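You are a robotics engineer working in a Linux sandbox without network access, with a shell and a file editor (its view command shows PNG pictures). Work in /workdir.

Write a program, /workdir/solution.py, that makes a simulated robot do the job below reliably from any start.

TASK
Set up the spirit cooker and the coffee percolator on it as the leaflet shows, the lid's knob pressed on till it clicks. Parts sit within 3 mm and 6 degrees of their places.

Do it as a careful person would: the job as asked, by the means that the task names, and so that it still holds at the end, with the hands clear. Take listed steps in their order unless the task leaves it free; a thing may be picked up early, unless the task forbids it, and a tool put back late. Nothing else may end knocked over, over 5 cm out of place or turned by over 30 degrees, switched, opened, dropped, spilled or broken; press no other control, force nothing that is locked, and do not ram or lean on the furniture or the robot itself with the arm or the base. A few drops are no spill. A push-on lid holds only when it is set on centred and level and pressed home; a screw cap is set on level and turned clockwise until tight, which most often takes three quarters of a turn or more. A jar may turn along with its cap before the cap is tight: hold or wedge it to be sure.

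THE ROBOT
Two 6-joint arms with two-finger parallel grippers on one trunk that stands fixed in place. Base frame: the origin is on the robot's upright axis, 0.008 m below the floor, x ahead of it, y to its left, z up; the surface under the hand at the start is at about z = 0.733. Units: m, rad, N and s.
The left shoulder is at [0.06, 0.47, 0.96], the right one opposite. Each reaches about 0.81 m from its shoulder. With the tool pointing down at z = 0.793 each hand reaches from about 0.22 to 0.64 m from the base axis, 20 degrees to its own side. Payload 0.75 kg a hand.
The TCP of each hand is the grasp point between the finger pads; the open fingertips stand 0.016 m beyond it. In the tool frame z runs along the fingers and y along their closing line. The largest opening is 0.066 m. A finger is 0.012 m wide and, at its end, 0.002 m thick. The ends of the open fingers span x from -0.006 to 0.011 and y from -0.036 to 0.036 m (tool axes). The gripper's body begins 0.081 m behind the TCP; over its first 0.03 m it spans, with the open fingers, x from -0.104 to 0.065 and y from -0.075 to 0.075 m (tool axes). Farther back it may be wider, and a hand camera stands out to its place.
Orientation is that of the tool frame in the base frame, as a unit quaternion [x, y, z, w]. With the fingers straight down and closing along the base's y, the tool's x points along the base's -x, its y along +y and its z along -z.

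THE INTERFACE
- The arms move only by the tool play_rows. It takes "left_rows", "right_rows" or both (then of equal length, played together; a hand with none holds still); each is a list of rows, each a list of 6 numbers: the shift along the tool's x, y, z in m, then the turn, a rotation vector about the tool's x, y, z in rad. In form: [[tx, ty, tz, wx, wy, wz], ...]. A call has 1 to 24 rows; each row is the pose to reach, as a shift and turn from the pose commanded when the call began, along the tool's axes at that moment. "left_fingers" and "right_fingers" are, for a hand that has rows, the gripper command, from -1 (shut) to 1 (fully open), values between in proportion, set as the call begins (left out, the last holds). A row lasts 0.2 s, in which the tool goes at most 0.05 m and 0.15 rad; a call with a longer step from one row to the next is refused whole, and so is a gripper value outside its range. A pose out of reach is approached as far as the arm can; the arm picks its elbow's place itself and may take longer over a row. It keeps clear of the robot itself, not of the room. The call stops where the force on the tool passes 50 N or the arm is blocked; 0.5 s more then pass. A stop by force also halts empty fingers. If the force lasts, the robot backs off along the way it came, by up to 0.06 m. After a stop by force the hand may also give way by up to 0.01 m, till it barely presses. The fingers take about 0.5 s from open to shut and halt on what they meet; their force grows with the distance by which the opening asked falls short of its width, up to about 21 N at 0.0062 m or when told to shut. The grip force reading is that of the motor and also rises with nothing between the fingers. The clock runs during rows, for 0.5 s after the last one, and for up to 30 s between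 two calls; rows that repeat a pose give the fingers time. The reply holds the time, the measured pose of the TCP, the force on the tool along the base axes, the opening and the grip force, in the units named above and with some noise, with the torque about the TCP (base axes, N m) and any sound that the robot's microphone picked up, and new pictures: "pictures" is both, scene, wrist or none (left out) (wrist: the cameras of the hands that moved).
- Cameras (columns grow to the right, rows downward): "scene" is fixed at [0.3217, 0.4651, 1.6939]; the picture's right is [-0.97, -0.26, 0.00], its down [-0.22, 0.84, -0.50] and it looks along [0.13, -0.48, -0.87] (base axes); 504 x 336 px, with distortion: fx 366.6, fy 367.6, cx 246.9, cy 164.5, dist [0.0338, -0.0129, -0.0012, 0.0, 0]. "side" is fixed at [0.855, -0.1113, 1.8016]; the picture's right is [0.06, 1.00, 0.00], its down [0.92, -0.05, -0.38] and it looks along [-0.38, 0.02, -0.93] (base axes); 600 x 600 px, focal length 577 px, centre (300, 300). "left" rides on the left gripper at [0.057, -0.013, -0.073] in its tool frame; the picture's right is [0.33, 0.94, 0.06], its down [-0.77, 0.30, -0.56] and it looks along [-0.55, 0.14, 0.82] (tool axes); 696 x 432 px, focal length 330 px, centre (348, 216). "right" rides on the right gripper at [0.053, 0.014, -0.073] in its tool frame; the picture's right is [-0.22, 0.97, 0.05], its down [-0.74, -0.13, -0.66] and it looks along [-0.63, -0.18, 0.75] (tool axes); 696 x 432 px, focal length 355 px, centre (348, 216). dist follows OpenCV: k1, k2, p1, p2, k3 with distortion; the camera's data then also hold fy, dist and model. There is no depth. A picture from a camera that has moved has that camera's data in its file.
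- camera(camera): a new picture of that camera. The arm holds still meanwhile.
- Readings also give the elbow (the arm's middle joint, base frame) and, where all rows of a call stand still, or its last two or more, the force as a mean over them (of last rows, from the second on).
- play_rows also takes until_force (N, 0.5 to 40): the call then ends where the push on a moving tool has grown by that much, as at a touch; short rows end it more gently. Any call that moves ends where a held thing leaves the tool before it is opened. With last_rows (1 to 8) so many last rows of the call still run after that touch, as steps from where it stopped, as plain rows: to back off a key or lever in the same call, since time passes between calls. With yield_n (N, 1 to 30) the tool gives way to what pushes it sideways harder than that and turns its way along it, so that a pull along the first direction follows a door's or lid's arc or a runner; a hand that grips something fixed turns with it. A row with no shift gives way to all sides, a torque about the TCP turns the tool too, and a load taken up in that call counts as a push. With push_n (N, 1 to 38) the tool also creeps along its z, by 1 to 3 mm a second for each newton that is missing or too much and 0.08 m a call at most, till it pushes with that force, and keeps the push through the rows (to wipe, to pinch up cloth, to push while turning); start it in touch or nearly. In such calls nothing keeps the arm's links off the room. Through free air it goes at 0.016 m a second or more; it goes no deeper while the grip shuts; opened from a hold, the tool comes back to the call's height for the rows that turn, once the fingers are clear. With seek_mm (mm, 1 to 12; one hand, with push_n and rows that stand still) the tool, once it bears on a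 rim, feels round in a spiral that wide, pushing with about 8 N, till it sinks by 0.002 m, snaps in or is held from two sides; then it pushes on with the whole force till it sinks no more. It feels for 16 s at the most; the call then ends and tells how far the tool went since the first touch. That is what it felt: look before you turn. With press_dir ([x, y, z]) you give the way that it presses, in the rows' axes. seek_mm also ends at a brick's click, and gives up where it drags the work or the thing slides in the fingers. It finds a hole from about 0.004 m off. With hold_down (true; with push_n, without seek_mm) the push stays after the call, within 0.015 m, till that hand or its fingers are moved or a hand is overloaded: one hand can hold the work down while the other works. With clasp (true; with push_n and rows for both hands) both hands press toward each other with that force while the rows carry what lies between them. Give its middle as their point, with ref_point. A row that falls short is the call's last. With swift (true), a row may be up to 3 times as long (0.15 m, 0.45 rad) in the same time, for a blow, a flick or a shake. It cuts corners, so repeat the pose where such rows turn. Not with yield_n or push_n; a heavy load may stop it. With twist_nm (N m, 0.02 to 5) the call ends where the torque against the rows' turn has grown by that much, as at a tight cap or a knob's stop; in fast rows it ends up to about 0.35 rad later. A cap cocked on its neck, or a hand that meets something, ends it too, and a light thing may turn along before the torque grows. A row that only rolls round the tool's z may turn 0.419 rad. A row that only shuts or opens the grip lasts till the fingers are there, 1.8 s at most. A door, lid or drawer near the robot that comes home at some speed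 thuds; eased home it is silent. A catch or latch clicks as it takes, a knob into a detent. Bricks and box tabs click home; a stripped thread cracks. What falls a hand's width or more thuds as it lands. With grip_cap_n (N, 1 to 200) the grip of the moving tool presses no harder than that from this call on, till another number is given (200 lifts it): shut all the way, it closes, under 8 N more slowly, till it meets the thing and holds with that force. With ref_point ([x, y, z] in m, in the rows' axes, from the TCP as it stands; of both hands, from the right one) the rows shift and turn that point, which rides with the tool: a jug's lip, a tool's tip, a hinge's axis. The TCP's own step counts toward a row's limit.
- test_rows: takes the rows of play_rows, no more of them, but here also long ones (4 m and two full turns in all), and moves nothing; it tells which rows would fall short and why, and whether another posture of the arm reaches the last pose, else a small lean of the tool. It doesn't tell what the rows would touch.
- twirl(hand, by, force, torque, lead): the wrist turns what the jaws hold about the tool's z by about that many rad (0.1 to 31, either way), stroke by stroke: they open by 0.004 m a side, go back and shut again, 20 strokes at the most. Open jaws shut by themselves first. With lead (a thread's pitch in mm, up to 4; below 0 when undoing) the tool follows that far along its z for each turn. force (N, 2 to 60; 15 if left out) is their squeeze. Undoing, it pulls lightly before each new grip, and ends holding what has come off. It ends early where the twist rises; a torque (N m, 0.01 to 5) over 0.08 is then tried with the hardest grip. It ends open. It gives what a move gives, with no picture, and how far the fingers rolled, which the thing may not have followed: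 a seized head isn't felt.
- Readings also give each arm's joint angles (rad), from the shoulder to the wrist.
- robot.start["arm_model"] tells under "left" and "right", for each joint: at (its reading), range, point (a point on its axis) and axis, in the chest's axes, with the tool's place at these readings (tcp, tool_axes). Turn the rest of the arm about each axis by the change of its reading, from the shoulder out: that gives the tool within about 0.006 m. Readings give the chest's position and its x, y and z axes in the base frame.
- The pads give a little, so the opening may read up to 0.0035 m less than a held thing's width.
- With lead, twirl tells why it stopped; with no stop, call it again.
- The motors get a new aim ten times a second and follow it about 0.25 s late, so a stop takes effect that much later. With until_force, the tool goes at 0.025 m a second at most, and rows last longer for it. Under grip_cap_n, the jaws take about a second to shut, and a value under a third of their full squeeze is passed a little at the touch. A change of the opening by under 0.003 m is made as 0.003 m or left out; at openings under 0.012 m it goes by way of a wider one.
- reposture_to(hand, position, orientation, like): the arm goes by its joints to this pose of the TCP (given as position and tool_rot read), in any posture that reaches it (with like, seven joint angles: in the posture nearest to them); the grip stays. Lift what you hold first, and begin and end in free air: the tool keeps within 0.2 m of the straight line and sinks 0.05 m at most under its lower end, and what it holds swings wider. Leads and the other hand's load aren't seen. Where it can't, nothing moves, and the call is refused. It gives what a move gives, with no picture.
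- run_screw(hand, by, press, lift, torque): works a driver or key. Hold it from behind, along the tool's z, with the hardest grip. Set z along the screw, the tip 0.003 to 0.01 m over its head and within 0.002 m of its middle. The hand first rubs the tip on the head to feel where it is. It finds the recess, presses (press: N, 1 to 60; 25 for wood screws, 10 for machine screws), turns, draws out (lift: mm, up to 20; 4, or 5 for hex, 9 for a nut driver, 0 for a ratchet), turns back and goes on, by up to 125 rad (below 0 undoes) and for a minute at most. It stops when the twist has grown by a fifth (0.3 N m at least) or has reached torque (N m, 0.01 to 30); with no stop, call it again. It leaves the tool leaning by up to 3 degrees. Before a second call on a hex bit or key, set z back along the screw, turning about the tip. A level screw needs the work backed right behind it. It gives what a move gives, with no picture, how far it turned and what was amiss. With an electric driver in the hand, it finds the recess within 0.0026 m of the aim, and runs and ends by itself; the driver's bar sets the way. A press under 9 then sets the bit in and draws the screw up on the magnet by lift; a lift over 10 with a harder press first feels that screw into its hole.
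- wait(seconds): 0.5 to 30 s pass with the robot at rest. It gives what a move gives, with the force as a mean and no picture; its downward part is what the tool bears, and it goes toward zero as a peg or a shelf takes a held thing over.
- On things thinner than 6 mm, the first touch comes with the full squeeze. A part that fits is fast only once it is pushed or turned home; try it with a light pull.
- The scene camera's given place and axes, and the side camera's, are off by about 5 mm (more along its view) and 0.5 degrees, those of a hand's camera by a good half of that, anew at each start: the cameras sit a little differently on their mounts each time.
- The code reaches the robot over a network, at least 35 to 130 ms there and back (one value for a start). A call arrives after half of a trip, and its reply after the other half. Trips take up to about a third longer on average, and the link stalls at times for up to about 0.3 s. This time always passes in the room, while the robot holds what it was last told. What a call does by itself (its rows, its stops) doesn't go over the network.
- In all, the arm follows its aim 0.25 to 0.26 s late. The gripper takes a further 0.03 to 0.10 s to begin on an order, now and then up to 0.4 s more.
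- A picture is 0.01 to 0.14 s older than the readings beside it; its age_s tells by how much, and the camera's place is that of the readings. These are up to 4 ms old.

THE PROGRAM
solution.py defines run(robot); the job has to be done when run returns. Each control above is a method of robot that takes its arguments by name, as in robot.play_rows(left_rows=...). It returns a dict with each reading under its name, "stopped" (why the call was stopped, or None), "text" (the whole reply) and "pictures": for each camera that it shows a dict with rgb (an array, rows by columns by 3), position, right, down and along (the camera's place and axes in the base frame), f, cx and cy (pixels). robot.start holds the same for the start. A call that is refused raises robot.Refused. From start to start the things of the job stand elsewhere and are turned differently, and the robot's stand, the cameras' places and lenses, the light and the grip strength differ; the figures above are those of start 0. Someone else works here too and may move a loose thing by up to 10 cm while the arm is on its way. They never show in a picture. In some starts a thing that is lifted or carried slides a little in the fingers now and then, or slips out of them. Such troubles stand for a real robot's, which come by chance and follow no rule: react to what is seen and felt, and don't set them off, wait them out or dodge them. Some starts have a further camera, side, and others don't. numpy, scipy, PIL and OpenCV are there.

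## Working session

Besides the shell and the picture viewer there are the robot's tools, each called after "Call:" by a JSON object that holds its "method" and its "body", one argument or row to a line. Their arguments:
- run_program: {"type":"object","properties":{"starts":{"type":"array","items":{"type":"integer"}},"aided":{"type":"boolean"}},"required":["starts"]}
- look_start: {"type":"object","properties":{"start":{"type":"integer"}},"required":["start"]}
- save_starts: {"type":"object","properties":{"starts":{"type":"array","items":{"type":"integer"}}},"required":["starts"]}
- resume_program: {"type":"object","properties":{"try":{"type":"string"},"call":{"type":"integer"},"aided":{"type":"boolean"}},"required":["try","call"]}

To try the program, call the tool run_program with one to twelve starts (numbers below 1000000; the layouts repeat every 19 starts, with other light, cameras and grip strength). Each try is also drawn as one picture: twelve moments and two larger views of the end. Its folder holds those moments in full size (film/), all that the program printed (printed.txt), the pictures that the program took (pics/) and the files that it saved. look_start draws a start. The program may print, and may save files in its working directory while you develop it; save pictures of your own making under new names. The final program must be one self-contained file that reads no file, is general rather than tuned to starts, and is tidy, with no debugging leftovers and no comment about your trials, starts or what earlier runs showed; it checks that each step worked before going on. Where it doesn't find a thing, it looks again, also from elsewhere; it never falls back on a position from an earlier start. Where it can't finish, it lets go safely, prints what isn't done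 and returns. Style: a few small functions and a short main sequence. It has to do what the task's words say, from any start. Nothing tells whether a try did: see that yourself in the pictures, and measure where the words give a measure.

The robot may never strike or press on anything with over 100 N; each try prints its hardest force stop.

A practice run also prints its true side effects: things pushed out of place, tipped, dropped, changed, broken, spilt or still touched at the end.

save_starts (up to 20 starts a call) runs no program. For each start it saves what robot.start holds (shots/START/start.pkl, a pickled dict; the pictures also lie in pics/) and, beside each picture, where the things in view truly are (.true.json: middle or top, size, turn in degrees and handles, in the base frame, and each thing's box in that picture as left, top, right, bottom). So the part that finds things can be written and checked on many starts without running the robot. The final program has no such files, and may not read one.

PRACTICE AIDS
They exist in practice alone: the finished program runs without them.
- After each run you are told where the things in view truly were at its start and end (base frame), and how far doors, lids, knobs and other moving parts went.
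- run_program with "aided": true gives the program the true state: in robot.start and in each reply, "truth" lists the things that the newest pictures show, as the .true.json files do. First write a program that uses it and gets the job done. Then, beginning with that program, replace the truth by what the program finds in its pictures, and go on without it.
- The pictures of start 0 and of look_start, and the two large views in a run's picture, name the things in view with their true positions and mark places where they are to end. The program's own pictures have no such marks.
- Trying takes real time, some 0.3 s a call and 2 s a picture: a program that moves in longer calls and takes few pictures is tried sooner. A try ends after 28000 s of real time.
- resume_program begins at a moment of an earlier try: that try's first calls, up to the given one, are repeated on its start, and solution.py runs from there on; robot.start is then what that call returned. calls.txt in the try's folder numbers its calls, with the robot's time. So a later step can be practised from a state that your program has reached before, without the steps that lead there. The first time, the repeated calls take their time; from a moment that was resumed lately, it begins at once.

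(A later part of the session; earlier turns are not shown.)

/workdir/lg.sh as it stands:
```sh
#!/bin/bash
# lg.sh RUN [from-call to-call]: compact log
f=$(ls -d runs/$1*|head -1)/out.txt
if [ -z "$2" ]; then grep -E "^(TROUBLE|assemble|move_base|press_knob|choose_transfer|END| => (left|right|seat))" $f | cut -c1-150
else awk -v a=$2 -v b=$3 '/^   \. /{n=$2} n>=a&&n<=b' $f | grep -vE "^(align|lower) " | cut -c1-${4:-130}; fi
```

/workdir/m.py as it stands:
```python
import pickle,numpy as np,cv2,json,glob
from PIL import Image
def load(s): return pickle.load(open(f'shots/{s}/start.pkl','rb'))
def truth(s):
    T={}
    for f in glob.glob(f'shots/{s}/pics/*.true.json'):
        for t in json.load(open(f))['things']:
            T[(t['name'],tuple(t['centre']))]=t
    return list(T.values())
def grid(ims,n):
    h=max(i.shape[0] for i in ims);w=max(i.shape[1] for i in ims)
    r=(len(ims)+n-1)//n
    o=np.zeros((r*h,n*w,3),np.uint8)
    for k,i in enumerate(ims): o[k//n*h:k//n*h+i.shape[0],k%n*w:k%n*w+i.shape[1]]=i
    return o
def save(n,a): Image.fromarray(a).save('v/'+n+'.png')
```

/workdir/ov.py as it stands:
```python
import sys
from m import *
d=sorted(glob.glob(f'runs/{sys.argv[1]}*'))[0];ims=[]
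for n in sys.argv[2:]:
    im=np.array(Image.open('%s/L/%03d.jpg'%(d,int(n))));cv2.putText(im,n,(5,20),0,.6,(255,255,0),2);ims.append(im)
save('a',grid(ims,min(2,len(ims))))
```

```bash
cd /workdir && cat src/90_skills.py
```

```text
# ---------------------------------------------------------------- skills

SURVEY = [(.42, .12), (.42, -.16), (.42, -.45), (.36, .3), (.58, .22), (.6, -.5), (.6, -.2), (.3, -.3),
          (.3, .05), (.55, .02), (.45, -.62), (.5, .45), (.3, -.08), (.7, -.35)]
MIDDLE = .36, 0     # both hands reach it
PROBES = np.array([(0, 0), (0, 0), (1, 0), (-1, 0), (0, 1), (0, -1)]) * 1.2 * MM
CENTRED = POT, STEM, BASKET, LID        # these have play in their seats
TOUCH, HARD = 5.5, 16       # N; upward force readings that the joints' friction does not explain


def survey(scene):
    """Looks over the table, first where a lost part was last, until every part is seen from two sides."""
    spots = [part.known for part in scene.parts if not part.found and part.last_place() is not None] * 3 + SURVEY * 2
    for count in range(40):
        doubtful = [part for part in scene.parts if part.found and not (part.confirmed and part.heading_clear())]
        missing = [part.kind for part in scene.parts if not part.found]
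        if not doubtful and not missing:
            return
        fellows = [part for part in scene.parts if part.found and part.kind in missing and not part.seated]
        side = np.array([np.cos(2.4 * count), np.sin(2.4 * count), 0])
        if (near := doubtful or fellows) and (count % 3 or not missing) and (count > 2 or scene.rack):
            part = near[count % len(near)]
            (x, y), distance = part.pose[:2, 3], .22 + 2 * part.kind.radius
            face = part.pose[:3, 1] * (part.kind is REST)

            def dislike(ray):
                return 8 * ((ray[:, 2] + .8) ** 2 - norm(ray - part.ray, axis=1).clip(0, .6)
                            - abs(ray @ face).clip(0, .45)) + ray @ side
        else:
            (x, y), distance = spots[0], .38
            spots = spots[1:] + spots[:1]

            def dislike(ray):
                return 12 * ray[:, 2] + ray @ side * min(5, 1 + count / 2)
        arm = min(scene.arms, key=lambda arm: (bool(arm.load), -arm.sign * y))
        park(scene, scene.other(arm))
        view(scene, arm, apply(scene.table.pose, [x, y, .02]), distance, dislike)
    raise Trouble(f"cannot make out: {', '.join(kind.name for kind in missing + [part.kind for part in doubtful])}")


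def align(arm, goal, point, tolerance):
    """Corrects the tool until a point of it is right over where it is at the goal."""
    arm.strain = np.zeros(6)
    for _ in range(8):
        error = apply(goal, point) - apply(arm.tool.pose, point)
        if norm(error[:2]) < tolerance and abs(error[2]) < 3 * MM and norm(to_vector(inv(goal) @ arm.tool.pose)[3:]) < .025:
            return
        arm.steer(shift(z=np.clip(-error[2], -2 * MM, 2 * MM)) @ goal, point)
        if arm.force[2] > HARD:
            return arm.relax()


def lower(arm, goal, point):
    """Straight down to the goal in short steps; returns how far above it the tool is held up."""
    def gap():
        return (apply(arm.tool.pose, point) - apply(goal, point))[2]

    asked, lowest, arm.strain = 0, gap(), np.zeros(6)
    while gap() > MM:
        if asked > (4 if gap() < 3 * MM else 10 if arm.force[2] > TOUCH else 30) * MM or arm.force[2] > HARD:
            arm.relax()
            break
        step = min(gap(), np.clip(gap() / 4, 3.5 * MM, 6 * MM))
        arm.steer(shift(z=gap() - step) @ goal, point)
        asked += step
        if gap() < lowest - 1.2 * MM:
            asked, lowest, arm.strain = 0, gap(), np.zeros(6)
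    return gap()


def climb(arm, height):
    """Straight up in short steps, so that nothing is brushed."""
    start, arm.strain = arm.tool.pose, np.zeros(6)
    for _ in range(int(height / .003) + 7):
        risen = (arm.tool.pose - start)[2, 3]
        if risen > height:
            return
        arm.steer(shift(z=risen + 5 * MM) @ start, arm.load.local[:3, 3] if arm.load else PAD)
    arm.relax()


def sight(scene, arm, part):
    """Looks at a part until it is still; it has to be there, and about where it was."""
    first = part.pose
    for _ in range(4):
        last = part.pose
        scene.look(arm)
        if not part.root.found or norm(to_vector(inv(first) @ part.pose) * [1, 1, 1, 0, 0, .1]) > .025:
            raise Trouble(f'the {part.kind.name} is not where it was')
        if norm((part.pose - last)[:2, 3]) < 3 * MM:
            return


def pick(scene, arm, part, grip):
    """Comes down on a part, looking at it on the way, and shuts the fingers on it."""
    kind = part.kind
    over = shift(z=scene.top(part) - apply(part.pose, np.multiply(kind.grip, MM))[2] + .01)
    park(scene, scene.other(arm))
    if kind is REST:
        view(scene, arm, apply(part.pose, [0, 0, .025]), .17, lambda ray: -5 * abs(ray @ part.pose[:3, 1]).clip(0, .6))
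    travel(scene, arm, over @ part.pose @ grip @ shift(z=-.045), OPEN)
    sight(scene, arm, part)
    arm.line(over @ part.pose @ grip @ shift(z=-.005), opening=kind.opening * MM)
    align(arm, over @ part.pose @ grip, PAD, 3 * MM)
    sight(scene, arm, part)
    align(arm, over @ part.pose @ grip, PAD, 1.5 * MM)
    if lower(arm, part.pose @ grip, PAD) > 4 * MM:
        raise Trouble(f'the fingers do not get down to the {kind.name}')
    align(arm, part.pose @ grip, PAD, 1.2 * MM)
    arm.set_fingers(0)
    if not arm.holds(kind):
        raise Trouble(f'the {kind.name} is not between the fingers')
    scene.take(arm, part, grip)


def lift(arm, height):
    """A shoulder at its limit gets the load up once it has drawn it nearer."""
    goal = shift(z=height) @ arm.tool.pose
    inward = unit((arm.shoulder - goal[:3, 3]) * [1, 1, 0])
    for nearer in 0, 0, .01, .02, .04, .06, .08:
        arm.strain = np.zeros(6)
        arm.line(shift(*nearer * inward) @ goal, .008)
        if (goal - arm.tool.pose)[2, 3] < .018:
            return
        if nearer:
            arm.relax()
    raise Trouble(f'the {arm.load.kind.name} does not come up')


def let_go(scene, arm, bearer):
    opening = arm.load.kind.opening * MM
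    scene.leave(arm, bearer)
    arm.set_fingers(opening)
    climb(arm, .008)
    arm.rise(.03)
    scene.look(arm)


def watch(scene, arm, part):
    """Looks at a part in the other hand from the side."""
    view(scene, arm, part.pose[:3, 3], .24,
         lambda ray: 6 * (ray[:, 2] + .6) ** 2 - 3 * abs(ray @ part.pose[:3, 1]) * (part.kind is REST))


def centre(scene, arm, seat):
    """Brings a part that has play in its seat just down, on the base's axis; tells whether it got down."""
    point, arm.strain = arm.load.local[:3, 3], np.zeros(6)
    goal = shift(*-scene.off_axis(seat)) @ seat @ inv(arm.load.local)
    for count in range(16):
        *aside, gap = apply(arm.tool.pose, point) - apply(goal, point)
        near = norm(aside) < (.7 + .04 * count + .6 * (gap < MM)) * MM      # once down, it would drag its bearer along
        if (near and gap < 3 * MM) or arm.force[2] > HARD:
            break
        arm.steer(shift(z=gap - 2.5 * MM if near else np.clip(gap, 2.5 * MM, 6 * MM)) @ goal, point)
    if arm.force[2] > HARD:
        arm.relax()
    return gap < 3.5 * MM


def place(scene, arm, part, bearer, goal):
    """Lowers the held part onto its bearer; the other hand's camera watches."""
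    kind, other, loose = part.kind, scene.other(arm), bearer is scene.table
    depth = 0 if loose else kind.depth * MM * scene.belief.scale
    seat, mark = inv(bearer.pose) @ goal, part if loose else bearer
    clear = 0 if loose else scene.top(bearer.root) - (bearer.pose @ seat)[2, 3]

    def aim(height, x=0, y=0):
        return shift(x, y, height) @ bearer.pose @ seat @ inv(part.local), part.local[:3, 3]

    park(scene, other)
    travel(scene, arm, aim(max(clear + .02, depth + .035))[0])
    sight(scene, arm, mark)
    if clear > depth + .02:
        align(arm, *aim(clear + .012), 3 * MM)
        arm.line(aim(depth + .018)[0])
    for attempt, probe in enumerate(PROBES[:2] if loose else PROBES):
        if not loose or kind.righted:
            align(arm, *aim(depth + .012), 2 * MM)
            if attempt:
                scene.look(other)
            else:
                watch(scene, other, part)
            sight(scene, arm, mark)
            if part.misses > 1 and not loose:
                raise Trouble(f'the {kind.name} is not seen between the fingers')
        align(arm, *aim(depth + .005, *probe), 2 * MM if loose else .8 * MM)
        if loose or kind not in CENTRED:
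            if lower(arm, *aim(.7 * MM, *probe)) < 2.8 * MM:
                return
        elif lower(arm, *aim(5 * MM, *probe)) < 2 * MM and centre(scene, arm, bearer.pose @ seat):
            return
        climb(arm, (aim(depth + .01)[0] - arm.tool.pose)[2, 3])
        scene.look(arm)
    raise Trouble(f'the {kind.name} does not go into its seat')


def carry(scene, part, bearer, places):
    """Brings a part to the best of places(scene, part) on its bearer."""
    if not scene.holder(part):
        arm, grip, _ = choose_transfer(scene, part, *places(scene, part))
        sunk = part.sunk
        pick(scene, arm, part, grip)
        if sunk:
            climb(arm, sunk)
        lift(arm, .03)
    arm, _, goal = choose_transfer(scene, part, *places(scene, part))
    place(scene, arm, part, bearer, goal)
    let_go(scene, arm, bearer)


def set_aside(scene, part, near=None):
    carry(scene, part, scene.table, partial(side_spots, near=near))


def move_base(scene, base):
    """Clears a lane and slides the base to where both hands can work on it."""
    if not scene.rack:
        scene.note_table()
    scene.station = choose_station(scene)
    for part in in_the_way(scene):
        set_aside(scene, part)
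    arm, grip, goal = choose_transfer(scene, base, *destinations(scene, base))
    pick(scene, arm, base, grip)
    try:
        way = glide(base.pose, goal, np.linspace(0, 1, 22))
        arm.follow([arm.solve(shift(z=.006) @ pose @ inv(base.local)) for pose in way])
        lower(arm, goal @ inv(base.local), PAD)
    finally:
        let_go(scene, arm, scene.table)
    base.seated = True


def nearest_seat(scene, part):
    return min(seats(scene, part), key=lambda seat: norm(seat - part.pose))


def seat_error(scene, part):
    """Shift of the part's middle, and its turn, from its seat."""
    middle = shift(z=part.kind.height / 2)
    return to_vector(inv(nearest_seat(scene, part) @ middle) @ part.pose @ middle)


def sits(scene, part, tolerance):
    """Whether a part is in its seat. One that is about level and down lies flat, which tells its place better."""
    error = seat_error(scene, part)
    if part.misses > 1 or abs(error[2]) > 1.2 * tolerance or norm(error[3:5]) > 27 * tolerance:
        return False
    flat = [2, 4] if part.kind is REST else [2, 3, 4]
    noise = np.diag([.5 * MM] + [.2 * MM / part.kind.radius] * (len(flat) - 1)) ** 2
    scene.belief.update(np.eye(len(scene.belief.cov))[part.index][flat], -error[flat], noise)
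    error = seat_error(scene, part)
    return norm(error[:2]) < tolerance and (abs(error[5]) < 32 * tolerance or not part.kind.symmetry)


def inspect(scene, part):
    """Looks at a part afresh with each hand."""
    for arm in scene.arms:
        park(scene, scene.other(arm))
        outward = unit((part.pose - part.root.pose)[:3, 3] * [1, 1, 0]) * (part.kind is REST)
        view(scene, arm, apply(part.pose, [0, 0, part.kind.height / 2]), .18 + part.kind.radius,
             lambda ray: 6 * (ray[:, 2] + .8) ** 2 - 3 * norm(ray - part.ray, axis=1) + 8 * (ray @ outward).clip(0))


def check(scene, part, tolerance):
    part.seated = True
    if not sits(scene, part, tolerance):
        inspect(scene, part)
        if part.root.found and not sits(scene, part, tolerance):
            part.seated, part.found = False, part.misses < 2
            raise Trouble(f'the {part.kind.name} does not sit right')


def review(scene, part):
    """Checks a part that was just let go, with the camera that watched."""
    scene.look(max(scene.arms, key=lambda arm: norm((arm.tool.pose - part.pose)[:2, 3])))
    check(scene, part, 2.7 * MM)


def trim(scene, part, tolerance):
    """Lifts a part a little and sets it down again while it stands off the base's axis."""
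    for _ in range(2):
        if norm(scene.off_axis(part.pose)) > tolerance:
            inspect(scene, part)
            check(scene, part, 3.6 * MM)
        if norm(scene.off_axis(part.pose)) < tolerance:
            return
        bearer, seat = part.parent, part.local
        arm, grip, _ = choose_transfer(scene, part, part.pose[None], 0)
        pick(scene, arm, part, grip)
        climb(arm, 3 * MM)
        watch(scene, scene.other(arm), part)
        sight(scene, arm, bearer)
        centre(scene, arm, bearer.pose @ seat)
        let_go(scene, arm, bearer)
        review(scene, part)


def assemble(scene, part):
    """Brings a part to its seat and checks that it sits there."""
    carry(scene, part, scene.part(part.kind.seat[0]), destinations)
    review(scene, part)
    if part.kind in (POT, STEM):
        trim(scene, scene.part(POT), 1.8 * MM)
    if part.kind in (BASKET, LID):
        trim(scene, part, 2.1 * MM)


def press(scene, arm, knob, push):
    """Bears on the knob, harder and harder until it has clicked, and eases the percolator onto the base's axis."""
    align(arm, shift(z=.008) @ knob.pose @ push, TIP, MM)
    lower(arm, knob.pose @ push, TIP)
    aside = np.mean([scene.off_axis(scene.part(kind).pose) for kind in (POT, BASKET, LID)], 0)
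    goal, arm.strain = shift(*-aside) @ arm.tool.pose, np.zeros(6)
    for _ in range(70):
        *aside, height = apply(arm.tool.pose, TIP) - apply(goal, TIP)
        enough = scene.clicked() and arm.force[2] > 9
        if (enough and norm(aside) < .6 * MM) or arm.force[2] > 41 or norm(arm.force) > 46 or height < -.015:
            break
        arm.steer(shift(z=height - 3.5 * MM * (not enough)) @ goal, TIP)
    arm.relax()
    climb(arm, .004)


def press_knob(scene, knob):
    """Presses the knob on with the shut fingertips, and again if that leaves the percolator off centre."""
    pushes = shift(z=KNOB.height * scene.belief.scale) @ (spins(24)[:, None] @ LEANS).reshape(-1, 4, 4) @ shift(*-TIP)
    costs = np.array([effort(scene, arm, knob.pose @ pushes, 0, .04, knob) for arm in scene.arms]) + 5 * tilt(pushes @ DOWN)
    arm, push = scene.arms[costs.min(1).argmin()], pushes[costs.min(0).argmin()]
    for tolerance in 1.9, 2, 2.1, 2.3, 2.6, 3:
        park(scene, scene.other(arm))
        travel(scene, arm, shift(z=.03) @ knob.pose @ push, OPEN)
        sight(scene, arm, knob)
        align(arm, shift(z=.012) @ knob.pose @ push, TIP, 2 * MM)
        sight(scene, arm, knob)
        arm.set_fingers(0)
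        press(scene, arm, knob, push)
        arm.rise(.04)
        inspect(scene, scene.part(POT))
        if not scene.clicked():
            raise Trouble('the knob has not clicked')
        if all(norm(scene.off_axis(scene.part(kind).pose)) < tolerance * MM for kind in CENTRED):
            return


def note_drop(scene, arm):
    """A part has left the fingers. It is looked for in its seat if it was over that, else on the table."""
    part = arm.load
    bearer, seat = scene.part(part.kind.seat[0]), nearest_seat(scene, part)
    part.found = part.seated = bearer.seated and norm((seat - part.pose)[:2, 3]) < .02
    scene.leave(arm, bearer if part.seated else scene.table)
    if part.seated:
        part.local = inv(bearer.pose) @ seat


def back_off(scene):
    """Takes the hands out of the way after a trouble."""
    for arm in scene.arms:
        arm.mishaps.append(arm.tool.pose)
        if arm.load and not arm.holds(arm.load.kind):
            note_drop(scene, arm)
        if not arm.load and arm.width < .06:
            arm.set_fingers(arm.width + .012)
        climb(arm, min(.03 + (arm.load.kind.depth * MM if arm.load else 0), .98 - arm.tool.pose[2, 3]))


def bring_nearer(scene, part):
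    """Sets a part down between the arms for another grip, or else has the base moved anew."""
    if scene.holder(part) or (part.kind is not REST and norm(part.pose[:2, 3] - MIDDLE) > .15):
        set_aside(scene, part, MIDDLE)
    else:
        scene.part(BASE).seated = False


def advance(scene, troubles):
    """Checks what has been built and takes the next step; tells whether there was one."""
    survey(scene)
    base, *others = scene.parts
    for part in others:
        if part.seated and part.root is base:
            check(scene, part, 3.6 * MM)
    todo = [part for part in scene.parts if not part.seated]
    held = next(filter(scene.holder, todo), None)
    early = [part for part in others if todo and part.step > todo[0].step
             and part.root is base and not (part.kind is KNOB and part.seated and scene.clicked())]
    misplaced = [part for part in todo if part.kind.righted] + early
    if held and (held.step > todo[0].step or misplaced or troubles > 1):
        set_aside(scene, held)
    elif misplaced:
        set_aside(scene, misplaced[-1])
    elif base in todo:
        move_base(scene, base)
    elif todo:
        try:
            assemble(scene, held or todo[0])
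        except OutOfReach:
            bring_nearer(scene, held or todo[0])
            raise
    elif not scene.clicked():
        press_knob(scene, scene.part(KNOB))
    else:
        return False
    return True


def finish(scene):
    """Puts down what is held, takes the hands away and tells what is not done."""
    for arm in scene.arms:
        with suppress(Trouble):
            if arm.load:
                set_aside(scene, arm.load)
        with suppress(Trouble):
            park(scene, arm)
    for part in scene.parts[1:]:
        if not part.seated:
            print(f'Not done: the {part.kind.name} is not in its place.')
    if not scene.clicked():
        print('Not done: the knob is not pressed on.')


def run(robot):
    scene, troubles, record = Scene(robot), 0, 0
    while troubles < 7:
        try:
            if not advance(scene, troubles):
                break
            if (count := sum(part.seated for part in scene.parts)) > record:
                troubles, record = 0, count
        except Trouble as trouble:
            print(trouble)
            troubles += 1
            with suppress(Trouble):
                back_off(scene)
    finish(scene)
```

```bash
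cd /workdir && python ov.py 028_start76 10 11 13 14 && ./lg.sh 028_start76 80 110 150
```

```text
   . 81 164.7 l 1 [508.3, 149.5, 790.6] [2.6, -0.7, 1.5] w 48.8 S-1.1
 => align [1.8, -0.3, 2.2] rot [2.0, 3.0, -2.0]
   . 82 165.4 l 1 [507.2, 149.3, 787.0] [5.7, -2.3, 12.8] w 48.8 S-7.5
   . 83 166.2 l 1 [507.4, 148.6, 787.3] [2.4, 0.0, 16.1] w 48.8 S-8.6
   . 84 166.9 l 1 [507.3, 148.6, 787.3] [7.3, -4.9, 12.4] w 48.8 S-7.8
 => lower [0.9, -1.7, 3.2] rot [-3.0, -3.0, 4.0]
climb left call 84
   . 85 167.7 l 1 [504.8, 149.2, 787.4] [8.8, -4.9, 1.5] w 48.8 S-2.6
   . 86 168.5 l 1 [503.2, 149.9, 787.3] [4.9, -3.1, 0.1] w 48.8 S-1.0
   . 87 169.2 l 1 [503.3, 151.2, 787.7] [2.3, -1.9, -2.8] w 48.8 S1.1
   . 88 170.0 l 1 [504.9, 150.3, 790.2] [6.9, -4.2, -3.0] w 48.8 S0.4
   . 89 170.7 l 1 [504.7, 149.4, 793.7] [1.1, -2.0, -4.5] w 48.8 S2.0
  look 14 left call 90 0.1s scale 1.0234 table 0.7324 missing []
      burner1 ok 0.76/1866 step[0.0, -0.1, -0.2] 0.1deg d[2.0, -2.0, 3.0] tilt 0/0
      rest3 ok 0.87/171 step[-0.2, 0.0, 0.2] 0.1deg d[1.0, -3.0, 0.0] tilt 0/0
      knob10 ok 0.69/138 step[0.4, -0.2, 0.1] 0.1deg d[1.0, -4.0, -1.0] tilt 0/0
   . 91 171.8 l 1 [506.0, 148.5, 793.0] [4.7, -3.5, -0.5] w 48.8 S-0.6
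   . 92 172.6 l 1 [506.8, 148.8, 792.9] [4.1, -3.1, -0.6] w 48.8 S-0.4
   . 93 173.4 l 1 [508.0, 150.3, 792.8] [-0.6, 0.3, -0.6] w 48.8 S0.4
   . 94 174.1 l 1 [507.1, 150.9, 794.5] [-8.2, 3.8, -0.4] w 48.8 S1.6
   . 95 174.9 l 1 [507.4, 150.6, 792.8] [-4.5, 2.4, 1.2] w 48.8 S0.4
   . 96 175.6 l 1 [507.7, 150.6, 791.1] [-4.3, 2.5, 0.6] w 48.8 S0.7
 => align [1.5, 0.3, 2.3] rot [-6.0, -0.0, 1.0]
   . 97 176.4 l 1 [509.1, 149.9, 789.2] [-0.5, 0.4, 1.3] w 48.8 S-0.4
   . 98 177.1 l 1 [508.2, 149.5, 787.3] [0.4, -0.9, 2.6] w 48.8 S-1.4
   . 99 177.9 l 1 [508.0, 149.5, 787.2] [-6.7, 5.0, 5.3] w 48.8 S-1.5
   . 100 178.6 l 1 [508.0, 149.5, 787.1] [1.1, 0.5, 6.1] w 48.8 S-3.2
   . 101 179.4 l 1 [508.3, 149.2, 787.2] [4.1, -1.8, 9.2] w 48.8 S-5.4
 => lower [2.0, -1.1, 2.7] rot [-5.0, -2.0, -3.0]
let_go left call 101
   . 102 181.9 l 4 [507.3, 149.7, 787.3] [-6.2, 3.6, 0.2] w 65.6 S1.0
climb left call 102
   . 103 182.7 l 1 [506.4, 150.1, 787.3] [1.6, -0.1, -1.8] w 65.6 S0.6
   . 104 183.5 l 1 [505.0, 150.9, 787.1] [8.4, -6.1, -2.6] w 65.6 S-0.3
   . 105 184.3 l 1 [503.3, 151.2, 786.4] [0.2, 0.0, -3.9] w 65.6 S2.0
   . 106 185.0 l 1 [506.0, 149.6, 791.3] [1.1, -1.1, -3.5] w 65.6 S1.6
   . 107 185.8 l 1 [506.5, 149.3, 795.7] [0.1, 0.6, -4.1] w 65.6 S2.1
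   . 108 187.2 l 4 [507.2, 149.5, 826.8] [0.7, -1.2, -2.2] w 65.6 S0.9
  look 15 left call 109 0.1s scale 1.0232 table 0.7322 missing []
      pot6 ok 0.86/309 step[1.0, 0.7, 0.1] 0.1deg d[2.0, -7.0, -0.0] tilt 0/0
      basket8 ok 0.70/82 step[0.4, -0.1, -0.1] 0.0deg d[2.0, -5.0, -1.0] tilt 0/0
      burner1 ok 0.78/1587 step[-0.5, -0.7, 0.7] 1.0deg d[2.0, -2.0, -1.0] tilt 0/0
      rest3 ok 0.97/250 step[0.0, 0.1, -0.1] 0.1deg d[1.0, -3.0, -0.0] tilt 0/0
      knob10 ok 0.71/128 step[0.1, -0.1, -0.1] 0.0deg d[1.0, -4.0, -2.0] tilt 0/0
survey  call 109
move_base base call 109
set_aside knob call 109
choose_transfer knob call 109
 => right lean 0.00 0.2s
pick right knob call 109
   . 110 197.0 l 3 [507.1, 150.2, 848.5] [3.3, -1.7, -3.0] w 65.6 S1.1
```

View /workdir/v/a.png

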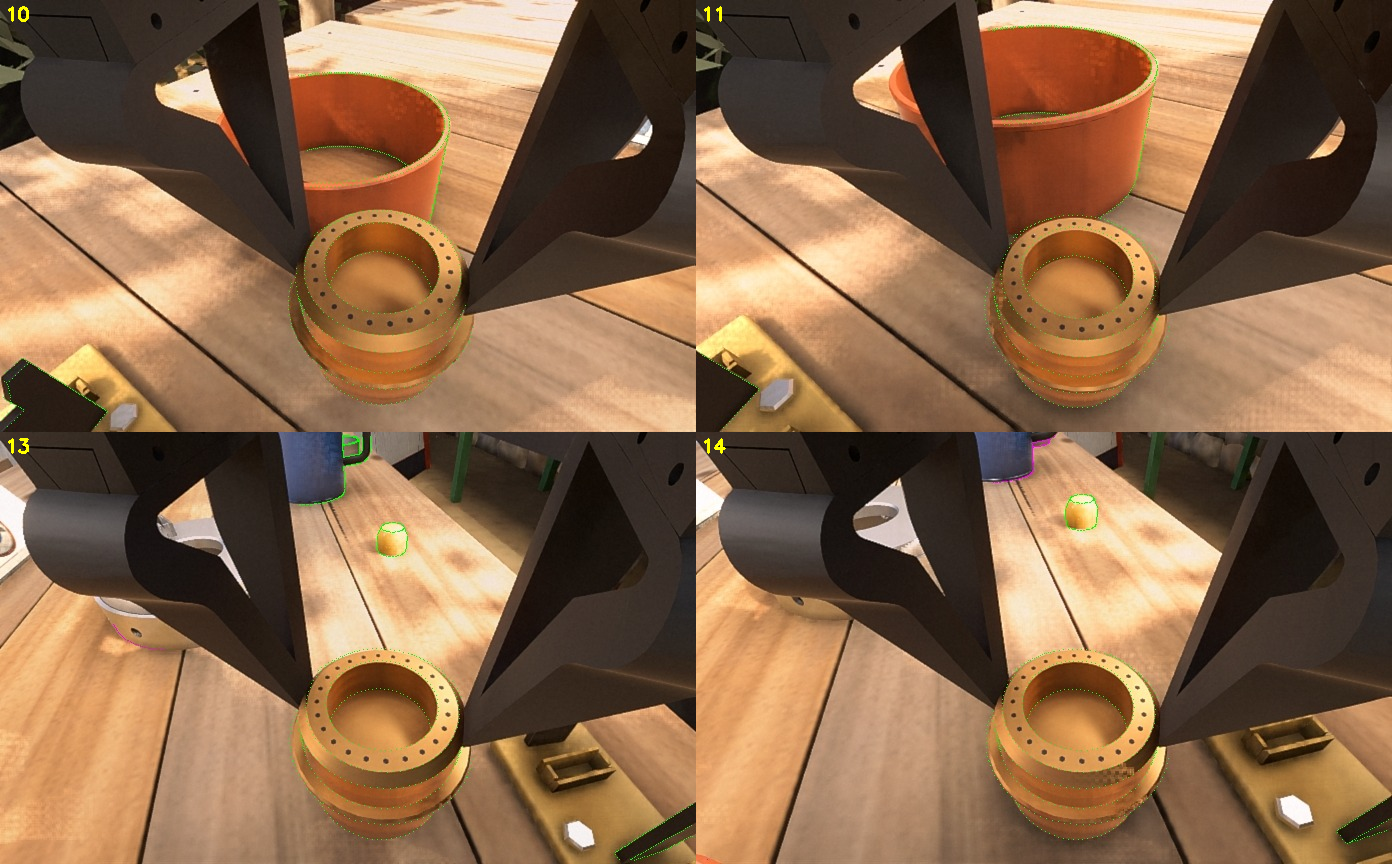

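```bash
cd /workdir && ./lg.sh 028_start69 400 440 150 | grep -vE "^      (knob|lid|basket|stem|burner)"
```

```text
   . 400 507.5 r 1 [338.0, -53.3, 928.8] [-0.5, 0.2, -1.7] w 3.0 S1.1
 => align [-1.1, 0.1, 2.4] rot [-1.0, -2.0, -4.0]
view left call 400
   . 401 511.3 l 16 [431.6, 128.9, 957.0] [-8.4, 5.5, -1.4] w 65.7 S0.6
  look 59 left call 402 0.4s scale 1.0122 table 0.7305 missing []
      base0 ok 0.67/725 step[1.8, 0.5, -0.5] 0.2deg d[3.0, 2.0, 0.0] tilt 0/0
      shield5 ok 0.62/760 step[0.4, -0.5, -0.5] 0.3deg d[3.0, 3.0, 1.0] tilt 0/0
      pot6 ok 0.65/1133 MOVED step[1.7, 1.9, 0.1] 1.0deg d[4.0, 3.0, 2.0] tilt 1/0
      rest2 -- 0.65/44 d[3.0, 2.0, 0.0] tilt 1/0
      rest3 ok 0.68/65 step[0.0, 0.0, -0.0] 0.0deg d[3.0, 3.0, 0.0] tilt 1/0
  look 60 right call 403 0.2s scale 1.0123 table 0.7305 missing []
      base0 ok 0.78/310 step[0.0, 0.1, 0.1] 0.3deg d[3.0, 2.0, 0.0] tilt 0/0
      shield5 ok 0.71/438 step[0.1, 0.0, 0.0] 0.1deg d[3.0, 3.0, 1.0] tilt 0/0
      pot6 ok 0.81/1222 MOVED step[-1.7, -2.0, 0.0] 0.7deg d[1.0, 2.0, 1.0] tilt 0/0
      rest2 ok 0.80/87 step[0.0, 0.1, -0.0] 0.0deg d[3.0, 2.0, 0.0] tilt 0/0
   . 404 513.5 r 1 [340.0, -53.4, 921.9] [1.5, 1.8, -0.8] w 3.0 S0.7
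   . 405 514.2 r 1 [339.4, -53.7, 919.3] [-2.9, -4.2, -3.4] w 3.0 S1.9
   . 406 515.0 r 1 [339.2, -53.7, 917.3] [-3.7, -5.5, -4.1] w 3.0 S2.4
   . 407 515.8 r 1 [338.9, -53.4, 917.5] [-3.3, -3.1, -3.5] w 3.0 S2.1
   . 408 516.6 r 1 [339.7, -53.6, 917.4] [-0.7, -1.2, -2.9] w 3.0 S1.9
 => align [-0.2, -0.7, -2.3] rot [3.0, 4.0, 1.0]
   . 409 517.4 r 1 [340.6, -52.7, 913.8] [-3.8, -5.4, -4.7] w 3.0 S2.7
   . 410 518.2 r 1 [340.9, -52.3, 910.0] [0.5, 0.8, -1.4] w 3.0 S1.0
   . 411 519.0 r 1 [340.8, -52.3, 904.2] [0.3, -0.2, -1.4] w 3.0 S1.1
 => lower [1.0, 0.7, -1.3] rot [3.0, 2.0, 1.0]
centre right call 411
   . 412 519.8 r 1 [339.9, -52.8, 903.4] [3.2, 2.7, -2.2] w 3.0 S1.1
let_go right base call 412
   . 413 521.4 r 4 [339.8, -52.8, 903.3] [1.4, 2.6, 0.3] w 23.9 S-0.3
climb right call 413
   . 414 522.2 r 1 [338.8, -54.3, 903.9] [-1.0, -2.3, -2.6] w 23.9 S1.3
   . 415 523.0 r 1 [339.8, -52.3, 907.9] [-0.4, -1.5, -2.5] w 23.9 S1.2
   . 416 523.8 r 1 [339.2, -52.8, 909.8] [2.0, 3.6, -2.1] w 23.9 S0.9
   . 417 524.5 r 1 [339.5, -52.5, 911.8] [-0.3, 0.8, -4.7] w 23.9 S2.2
   . 418 525.9 r 4 [338.6, -53.1, 941.7] [-0.2, 0.9, -3.9] w 23.9 S1.8
  look 61 right call 419 0.3s scale 1.0122 table 0.7305 missing []
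      base0 ok 0.82/259 step[0.2, -0.1, -0.0] 0.5deg d[3.0, 3.0, 0.0] tilt 0/0
      shield5 ok 0.69/439 step[0.1, 0.0, -0.1] 0.1deg d[3.0, 3.0, 1.0] tilt 0/0
      pot6 ok 0.83/1258 step[0.2, -2.7, -1.8] 1.0deg d[2.0, 3.0, 2.0] tilt 0/0
      rest2 ok 0.67/79 step[-0.0, 0.1, 0.1] 0.2deg d[3.0, 3.0, 0.0] tilt 0/0
  look 62 left call 420 0.4s scale 1.0122 table 0.7305 missing []
      base0 ok 0.64/492 step[1.0, -0.3, 0.1] 0.2deg d[3.0, 3.0, 0.0] tilt 0/0
      shield5 ok 0.62/744 step[0.2, -0.4, -0.2] 0.4deg d[3.0, 3.0, 1.0] tilt 0/0
      pot6 ok 0.68/1148 step[0.7, 0.2, 0.2] 0.5deg d[3.0, 3.0, 2.0] tilt 0/0
      rest2 -- 0.87/34 d[3.0, 3.0, 0.0] tilt 0/0
      rest3 ok 0.64/61 step[0.0, 0.3, -0.0] 0.2deg d[4.0, 3.0, 0.0] tilt 1/0
inspect pot call 420
   . 421 529.0 r 5 [337.6, -53.1, 1071.8] [-7.2, -8.8, -5.7] w 65.7 S1.5
   . 422 532.2 r 13 [341.6, -451.2, 1065.3] [5.7, 0.9, 4.2] w 65.7 S-0.4
   . 423 533.4 r 3 [343.5, -450.8, 1024.6] [0.0, -0.3, 3.0] w 65.7 S-0.7
view left call 423
   . 424 534.6 l 3 [431.6, 126.7, 969.7] [-2.6, 1.8, -4.0] w 65.7 S1.8
   . 425 538.7 l 17 [295.7, -15.5, 978.2] [-4.9, 10.3, -3.5] w 65.7 S1.7
   . 426 540.0 l 3 [297.0, -17.7, 972.2] [3.5, -8.6, 3.8] w 65.7 S-1.8
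  look 63 left call 427 0.2s scale 1.0124 table 0.7304 missing []
      base0 ok 0.67/375 MOVED step[-1.4, 1.1, 0.7] 1.6deg d[2.0, 2.0, 0.0] tilt 0/0
      shield5 ok 0.68/899 step[0.2, 0.5, -1.0] 0.5deg d[3.0, 2.0, 0.0] tilt 0/0
      pot6 ok 0.69/1244 step[-0.1, -0.5, -0.2] 0.9deg d[2.0, 2.0, 1.0] tilt 0/0
   . 428 544.4 l 16 [344.5, 445.4, 1015.2] [6.0, -1.0, 2.3] w 65.7 S-0.2
view right call 428
   . 429 548.3 r 16 [410.0, -84.7, 967.5] [-7.5, -5.0, -2.0] w 65.7 S0.8
  look 64 right call 430 0.2s scale 1.0127 table 0.7303 missing []
      base0 ok 0.73/292 step[0.4, -0.3, -0.2] 0.8deg d[3.0, 3.0, -0.0] tilt 0/0
      shield5 ok 0.81/881 step[0.3, 0.3, -0.5] 0.3deg d[3.0, 3.0, 0.0] tilt 0/0
      pot6 ok 0.78/1368 step[0.6, -0.1, -0.3] 0.3deg d[3.0, 2.0, 1.0] tilt 0/0
TROUBLE in assemble the pot does not sit right
climb left call 430
   . 431 549.7 l 1 [343.7, 445.4, 1014.9] [5.7, -0.6, 1.5] w 65.7 S0.1
climb right call 431
   . 432 550.5 r 1 [409.6, -83.3, 969.6] [-0.3, -0.7, -1.1] w 65.7 S0.5
   . 433 551.3 r 1 [409.4, -83.4, 972.2] [-4.3, -3.9, -3.0] w 65.7 S1.3
   . 434 552.1 r 1 [410.2, -83.3, 977.1] [-5.2, -3.8, -2.5] w 65.7 S1.0
   . 435 552.9 r 1 [409.7, -83.7, 977.4] [2.5, 1.8, -1.6] w 65.7 S0.9
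   . 436 553.6 r 1 [409.4, -83.8, 980.3] [-1.6, -2.2, -2.2] w 65.7 S0.9
   . 437 554.5 r 1 [409.1, -83.8, 982.5] [-1.2, -1.1, -3.6] w 65.7 S1.7
   . 438 555.3 r 1 [409.4, -84.2, 984.9] [4.6, 4.7, -0.4] w 65.7 S0.5
survey  call 438
assemble pot call 438
choose_transfer pot call 438
 => right lean 0.00 0.1s
pick right pot call 438
   . 439 559.3 r 16 [371.4, -65.1, 986.5] [-5.8, -7.6, -2.8] w 65.7 S1.1
  look 65 right call 440 0.2s scale 1.0128 table 0.7303 missing []
      shield5 ok 0.86/412 step[-0.2, -0.4, -1.3] 0.3deg d[3.0, 3.0, 0.0] tilt 0/0
      pot6 ok 0.91/1111 step[-0.1, -0.1, 0.7] 0.4deg d[3.0, 2.0, 1.0] tilt 0/0
```

```bash
cd /workdir && ./lg.sh 028_start72 219 426 150 | grep -E "^( => (lower|left|right)|climb|place|pick|let_go|TROUBLE|      rest|  look)" | head -120
```

```text
  look 33 left call 225 0.3s scale 0.9990 table 0.7294 missing []
      rest2 ok 0.92/209 step[0.1, -0.1, 0.1] 0.2deg d[6.0, -1.0, 2.0] tilt 0/0
      rest3 ok 0.84/396 step[0.9, 0.2, -0.1] 0.1deg d[4.0, 1.0, 2.0] tilt 0/0
      rest4 ok 0.89/338 step[0.1, -0.0, -0.1] 0.1deg d[5.0, -0.0, 1.0] tilt 0/0
  look 34 left call 227 0.1s scale 0.9991 table 0.7294 missing []
      rest3 ok 0.89/337 step[-0.2, -0.6, 0.1] 0.1deg d[4.0, 1.0, 2.0] tilt 0/0
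      rest4 ok 0.87/370 step[-0.3, -0.1, 0.2] 0.1deg d[5.0, -0.0, 1.0] tilt 0/0
  look 35 left call 230 0.1s scale 0.9991 table 0.7296 missing []
      rest3 ok 0.81/440 step[-0.0, -0.0, 0.0] 0.1deg d[4.0, 1.0, 2.0] tilt 0/0
      rest4 ok 0.89/558 step[-0.1, 0.0, 0.1] 0.1deg d[4.0, -0.0, 2.0] tilt 0/0
 => lower [-0.2, -0.5, -2.5] rot [4.0, 5.0, -2.0]
 => left lean 0.10 0.0s
place left pot rest base call 238
  look 36 left call 241 0.1s scale 0.9994 table 0.7295 missing []
      rest3 ok 0.87/304 step[0.2, 1.8, -0.0] 2.5deg d[5.0, 0.0, 2.0] tilt 2/1
  look 37 right call 250 0.2s scale 0.9994 table 0.7292 missing []
      rest2 ok 0.66/150 step[0.1, 0.3, 0.0] 0.1deg d[6.0, -1.0, 1.0] tilt 0/0
      rest3 ok 0.69/170 step[1.0, -0.3, -0.1] 0.7deg d[6.0, 1.0, 1.0] tilt 1/3
  look 38 left call 251 0.1s scale 0.9995 table 0.7292 missing []
      rest3 ok 0.82/341 step[-0.1, 0.0, 0.1] 0.6deg d[6.0, 1.0, 1.0] tilt 1/3
 => lower [1.6, -1.8, 10.4] rot [9.0, 4.0, -0.0]
climb left call 264
  look 39 left call 273 0.1s scale 0.9994 table 0.7292 missing []
      rest3 ok 0.84/342 step[-0.1, 0.0, 0.1] 0.3deg d[6.0, 1.0, 1.0] tilt 1/3
  look 40 right call 275 0.4s scale 0.9994 table 0.7291 missing []
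      rest2 ok 0.61/149 step[0.1, 0.2, 0.0] 0.1deg d[6.0, -1.0, 1.0] tilt 0/0
      rest3 ok 0.70/172 step[0.3, -0.1, 0.0] 0.2deg d[6.0, 1.0, 1.0] tilt 0/3
  look 41 left call 276 0.3s scale 0.9995 table 0.7291 missing []
      rest3 ok 0.76/245 step[0.0, -0.0, 0.0] 0.3deg d[6.0, 0.0, 1.0] tilt 0/3
 => lower [2.3, -1.9, 10.4] rot [9.0, 0.0, 7.0]
climb left call 287
  look 42 left call 294 0.1s scale 0.9995 table 0.7291 missing []
      rest3 ok 0.82/244 step[-0.1, -0.0, 0.0] 0.1deg d[5.0, 0.0, 1.0] tilt 1/3
  look 43 right call 298 0.2s scale 0.9995 table 0.7291 missing []
      rest2 ok 0.66/147 step[0.0, 0.1, 0.0] 0.1deg d[6.0, -1.0, 1.0] tilt 0/0
      rest3 ok 0.68/169 step[0.1, -0.0, 0.2] 0.1deg d[6.0, 0.0, 1.0] tilt 0/2
  look 44 left call 299 0.1s scale 0.9995 table 0.7291 missing []
      rest3 ok 0.88/314 step[0.0, 0.0, 0.0] 0.1deg d[6.0, 0.0, 1.0] tilt 0/2
 => lower [2.7, -2.8, 10.8] rot [14.0, 4.0, 1.0]
climb left call 311
  look 45 left call 317 0.1s scale 0.9995 table 0.7291 missing []
      rest3 ok 0.85/337 step[-0.0, 0.0, 0.0] 0.0deg d[6.0, 0.0, 1.0] tilt 1/2
  look 46 right call 321 0.2s scale 0.9995 table 0.7291 missing []
      rest2 ok 0.67/147 step[0.1, 0.1, 0.0] 0.1deg d[6.0, -1.0, 1.0] tilt 0/0
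      rest3 ok 0.69/170 step[0.1, -0.0, 0.2] 0.0deg d[6.0, 0.0, 0.0] tilt 0/2
  look 47 left call 322 0.1s scale 0.9995 table 0.7290 missing []
      rest3 ok 0.87/320 step[0.0, 0.0, 0.0] 0.1deg d[6.0, 1.0, 1.0] tilt 0/2
 => lower [0.1, 0.3, 1.0] rot [1.0, -3.0, -0.0]
let_go left base call 330
climb left call 331
  look 48 left call 337 0.1s scale 0.9995 table 0.7291 missing []
      rest3 ok 0.85/285 step[0.3, -1.4, -1.0] 0.8deg d[6.0, 0.0, 2.0] tilt 0/0
  look 49 right call 338 0.3s scale 0.9994 table 0.7291 missing []
      rest2 ok 0.61/147 step[0.0, 0.0, -0.0] 0.1deg d[6.0, -1.0, 1.0] tilt 0/0
      rest3 ok 0.64/199 step[-0.1, 0.0, -0.1] 0.2deg d[6.0, -0.0, 2.0] tilt 0/0
      rest4 ok 0.85/98 step[0.2, 0.1, 0.1] 0.0deg d[4.0, -0.0, 1.0] tilt 0/0
 => left lean 0.40 0.0s
pick left pot rest call 338
  look 50 left call 343 0.4s scale 0.9992 table 0.7291 missing []
      rest2 ok 0.79/102 step[-0.0, -0.0, -0.0] 0.0deg d[6.0, -1.0, 1.0] tilt 0/0
      rest3 ok 0.70/244 step[0.2, -0.0, 0.1] 0.2deg d[6.0, 0.0, 1.0] tilt 0/0
      rest4 ok 0.83/396 step[0.0, 0.0, -0.0] 0.0deg d[5.0, -0.0, 1.0] tilt 0/0
  look 51 left call 345 0.1s scale 0.9992 table 0.7290 missing []
      rest4 ok 0.92/299 step[-0.2, -0.3, -0.1] 0.1deg d[5.0, -0.0, 1.0] tilt 0/0
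  look 52 left call 348 0.1s scale 0.9991 table 0.7291 missing []
      rest4 ok 0.88/434 step[-0.1, 0.1, -0.1] 0.0deg d[5.0, -0.0, 1.0] tilt 0/0
 => lower [-1.6, 1.0, -1.6] rot [-8.0, 4.0, 5.0]
 => left lean 0.40 0.0s
place left pot rest base call 360
  look 53 left call 364 0.2s scale 0.9993 table 0.7290 missing []
      rest4 ok 0.84/414 step[1.0, -0.0, -0.1] 1.0deg d[7.0, 1.0, 1.0] tilt 1/0
  look 54 right call 374 0.3s scale 0.9992 table 0.7290 missing []
      rest2 ok 0.67/112 step[0.0, 0.0, 0.1] 0.1deg d[6.0, -1.0, 1.0] tilt 0/0
      rest3 ok 0.67/74 step[-0.0, -0.2, -0.0] 0.3deg d[6.0, -0.0, 1.0] tilt 0/0
      rest4 ok 0.66/149 step[1.0, 0.5, -0.3] 0.1deg d[8.0, -1.0, 1.0] tilt 0/1
  look 55 left call 375 0.2s scale 0.9991 table 0.7290 missing []
      rest4 ok 0.82/418 step[-0.1, 0.1, 0.0] 0.1deg d[7.0, -0.0, 0.0] tilt 0/1
 => lower [1.5, -3.1, 10.3] rot [-1.0, -13.0, -9.0]
climb left call 392
  look 56 left call 400 0.2s scale 0.9991 table 0.7291 missing []
      rest4 ok 0.80/421 step[-0.0, 0.0, -0.0] 0.1deg d[7.0, -0.0, 0.0] tilt 0/0
  look 57 right call 405 0.2s scale 0.9990 table 0.7290 missing []
      rest2 ok 0.71/99 step[0.0, 0.0, 0.1] 0.1deg d[6.0, -1.0, 1.0] tilt 0/0
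      rest3 ok 0.63/73 step[0.0, 0.1, 0.0] 0.3deg d[7.0, -0.0, 1.0] tilt 0/0
      rest4 ok 0.67/126 step[-0.3, 0.1, 0.5] 0.1deg d[7.0, -0.0, 1.0] tilt 0/0
  look 58 left call 406 0.1s scale 0.9990 table 0.7291 missing []
      rest4 ok 0.81/414 step[0.0, -0.0, -0.0] 0.1deg d[7.0, -1.0, 1.0] tilt 0/0
 => lower [-0.0, 0.7, -0.2] rot [2.0, 4.0, -0.0]
let_go left base call 417
climb left call 418
  look 59 left call 425 0.1s scale 0.9990 table 0.7291 missing []
      rest4 ok 0.89/325 step[-0.0, 0.4, 0.2] 1.6deg d[7.0, 0.0, 2.0] tilt 1/0
  look 60 right call 426 0.3s scale 0.9989 table 0.7290 missing []
      rest2 ok 0.68/96 step[0.0, 0.0, 0.1] 0.1deg d[6.0, -1.0, 1.0] tilt 0/0
      rest3 ok 0.68/108 step[0.0, -0.1, 0.0] 0.1deg d[6.0, -1.0, 1.0] tilt 0/0
      rest4 ok 0.58/186 step[1.3, 0.1, -1.4] 0.4deg d[8.0, -1.0, 0.0] tilt 1/0
 => left lean 0.00 0.1s
pick left wind shield call 426
```

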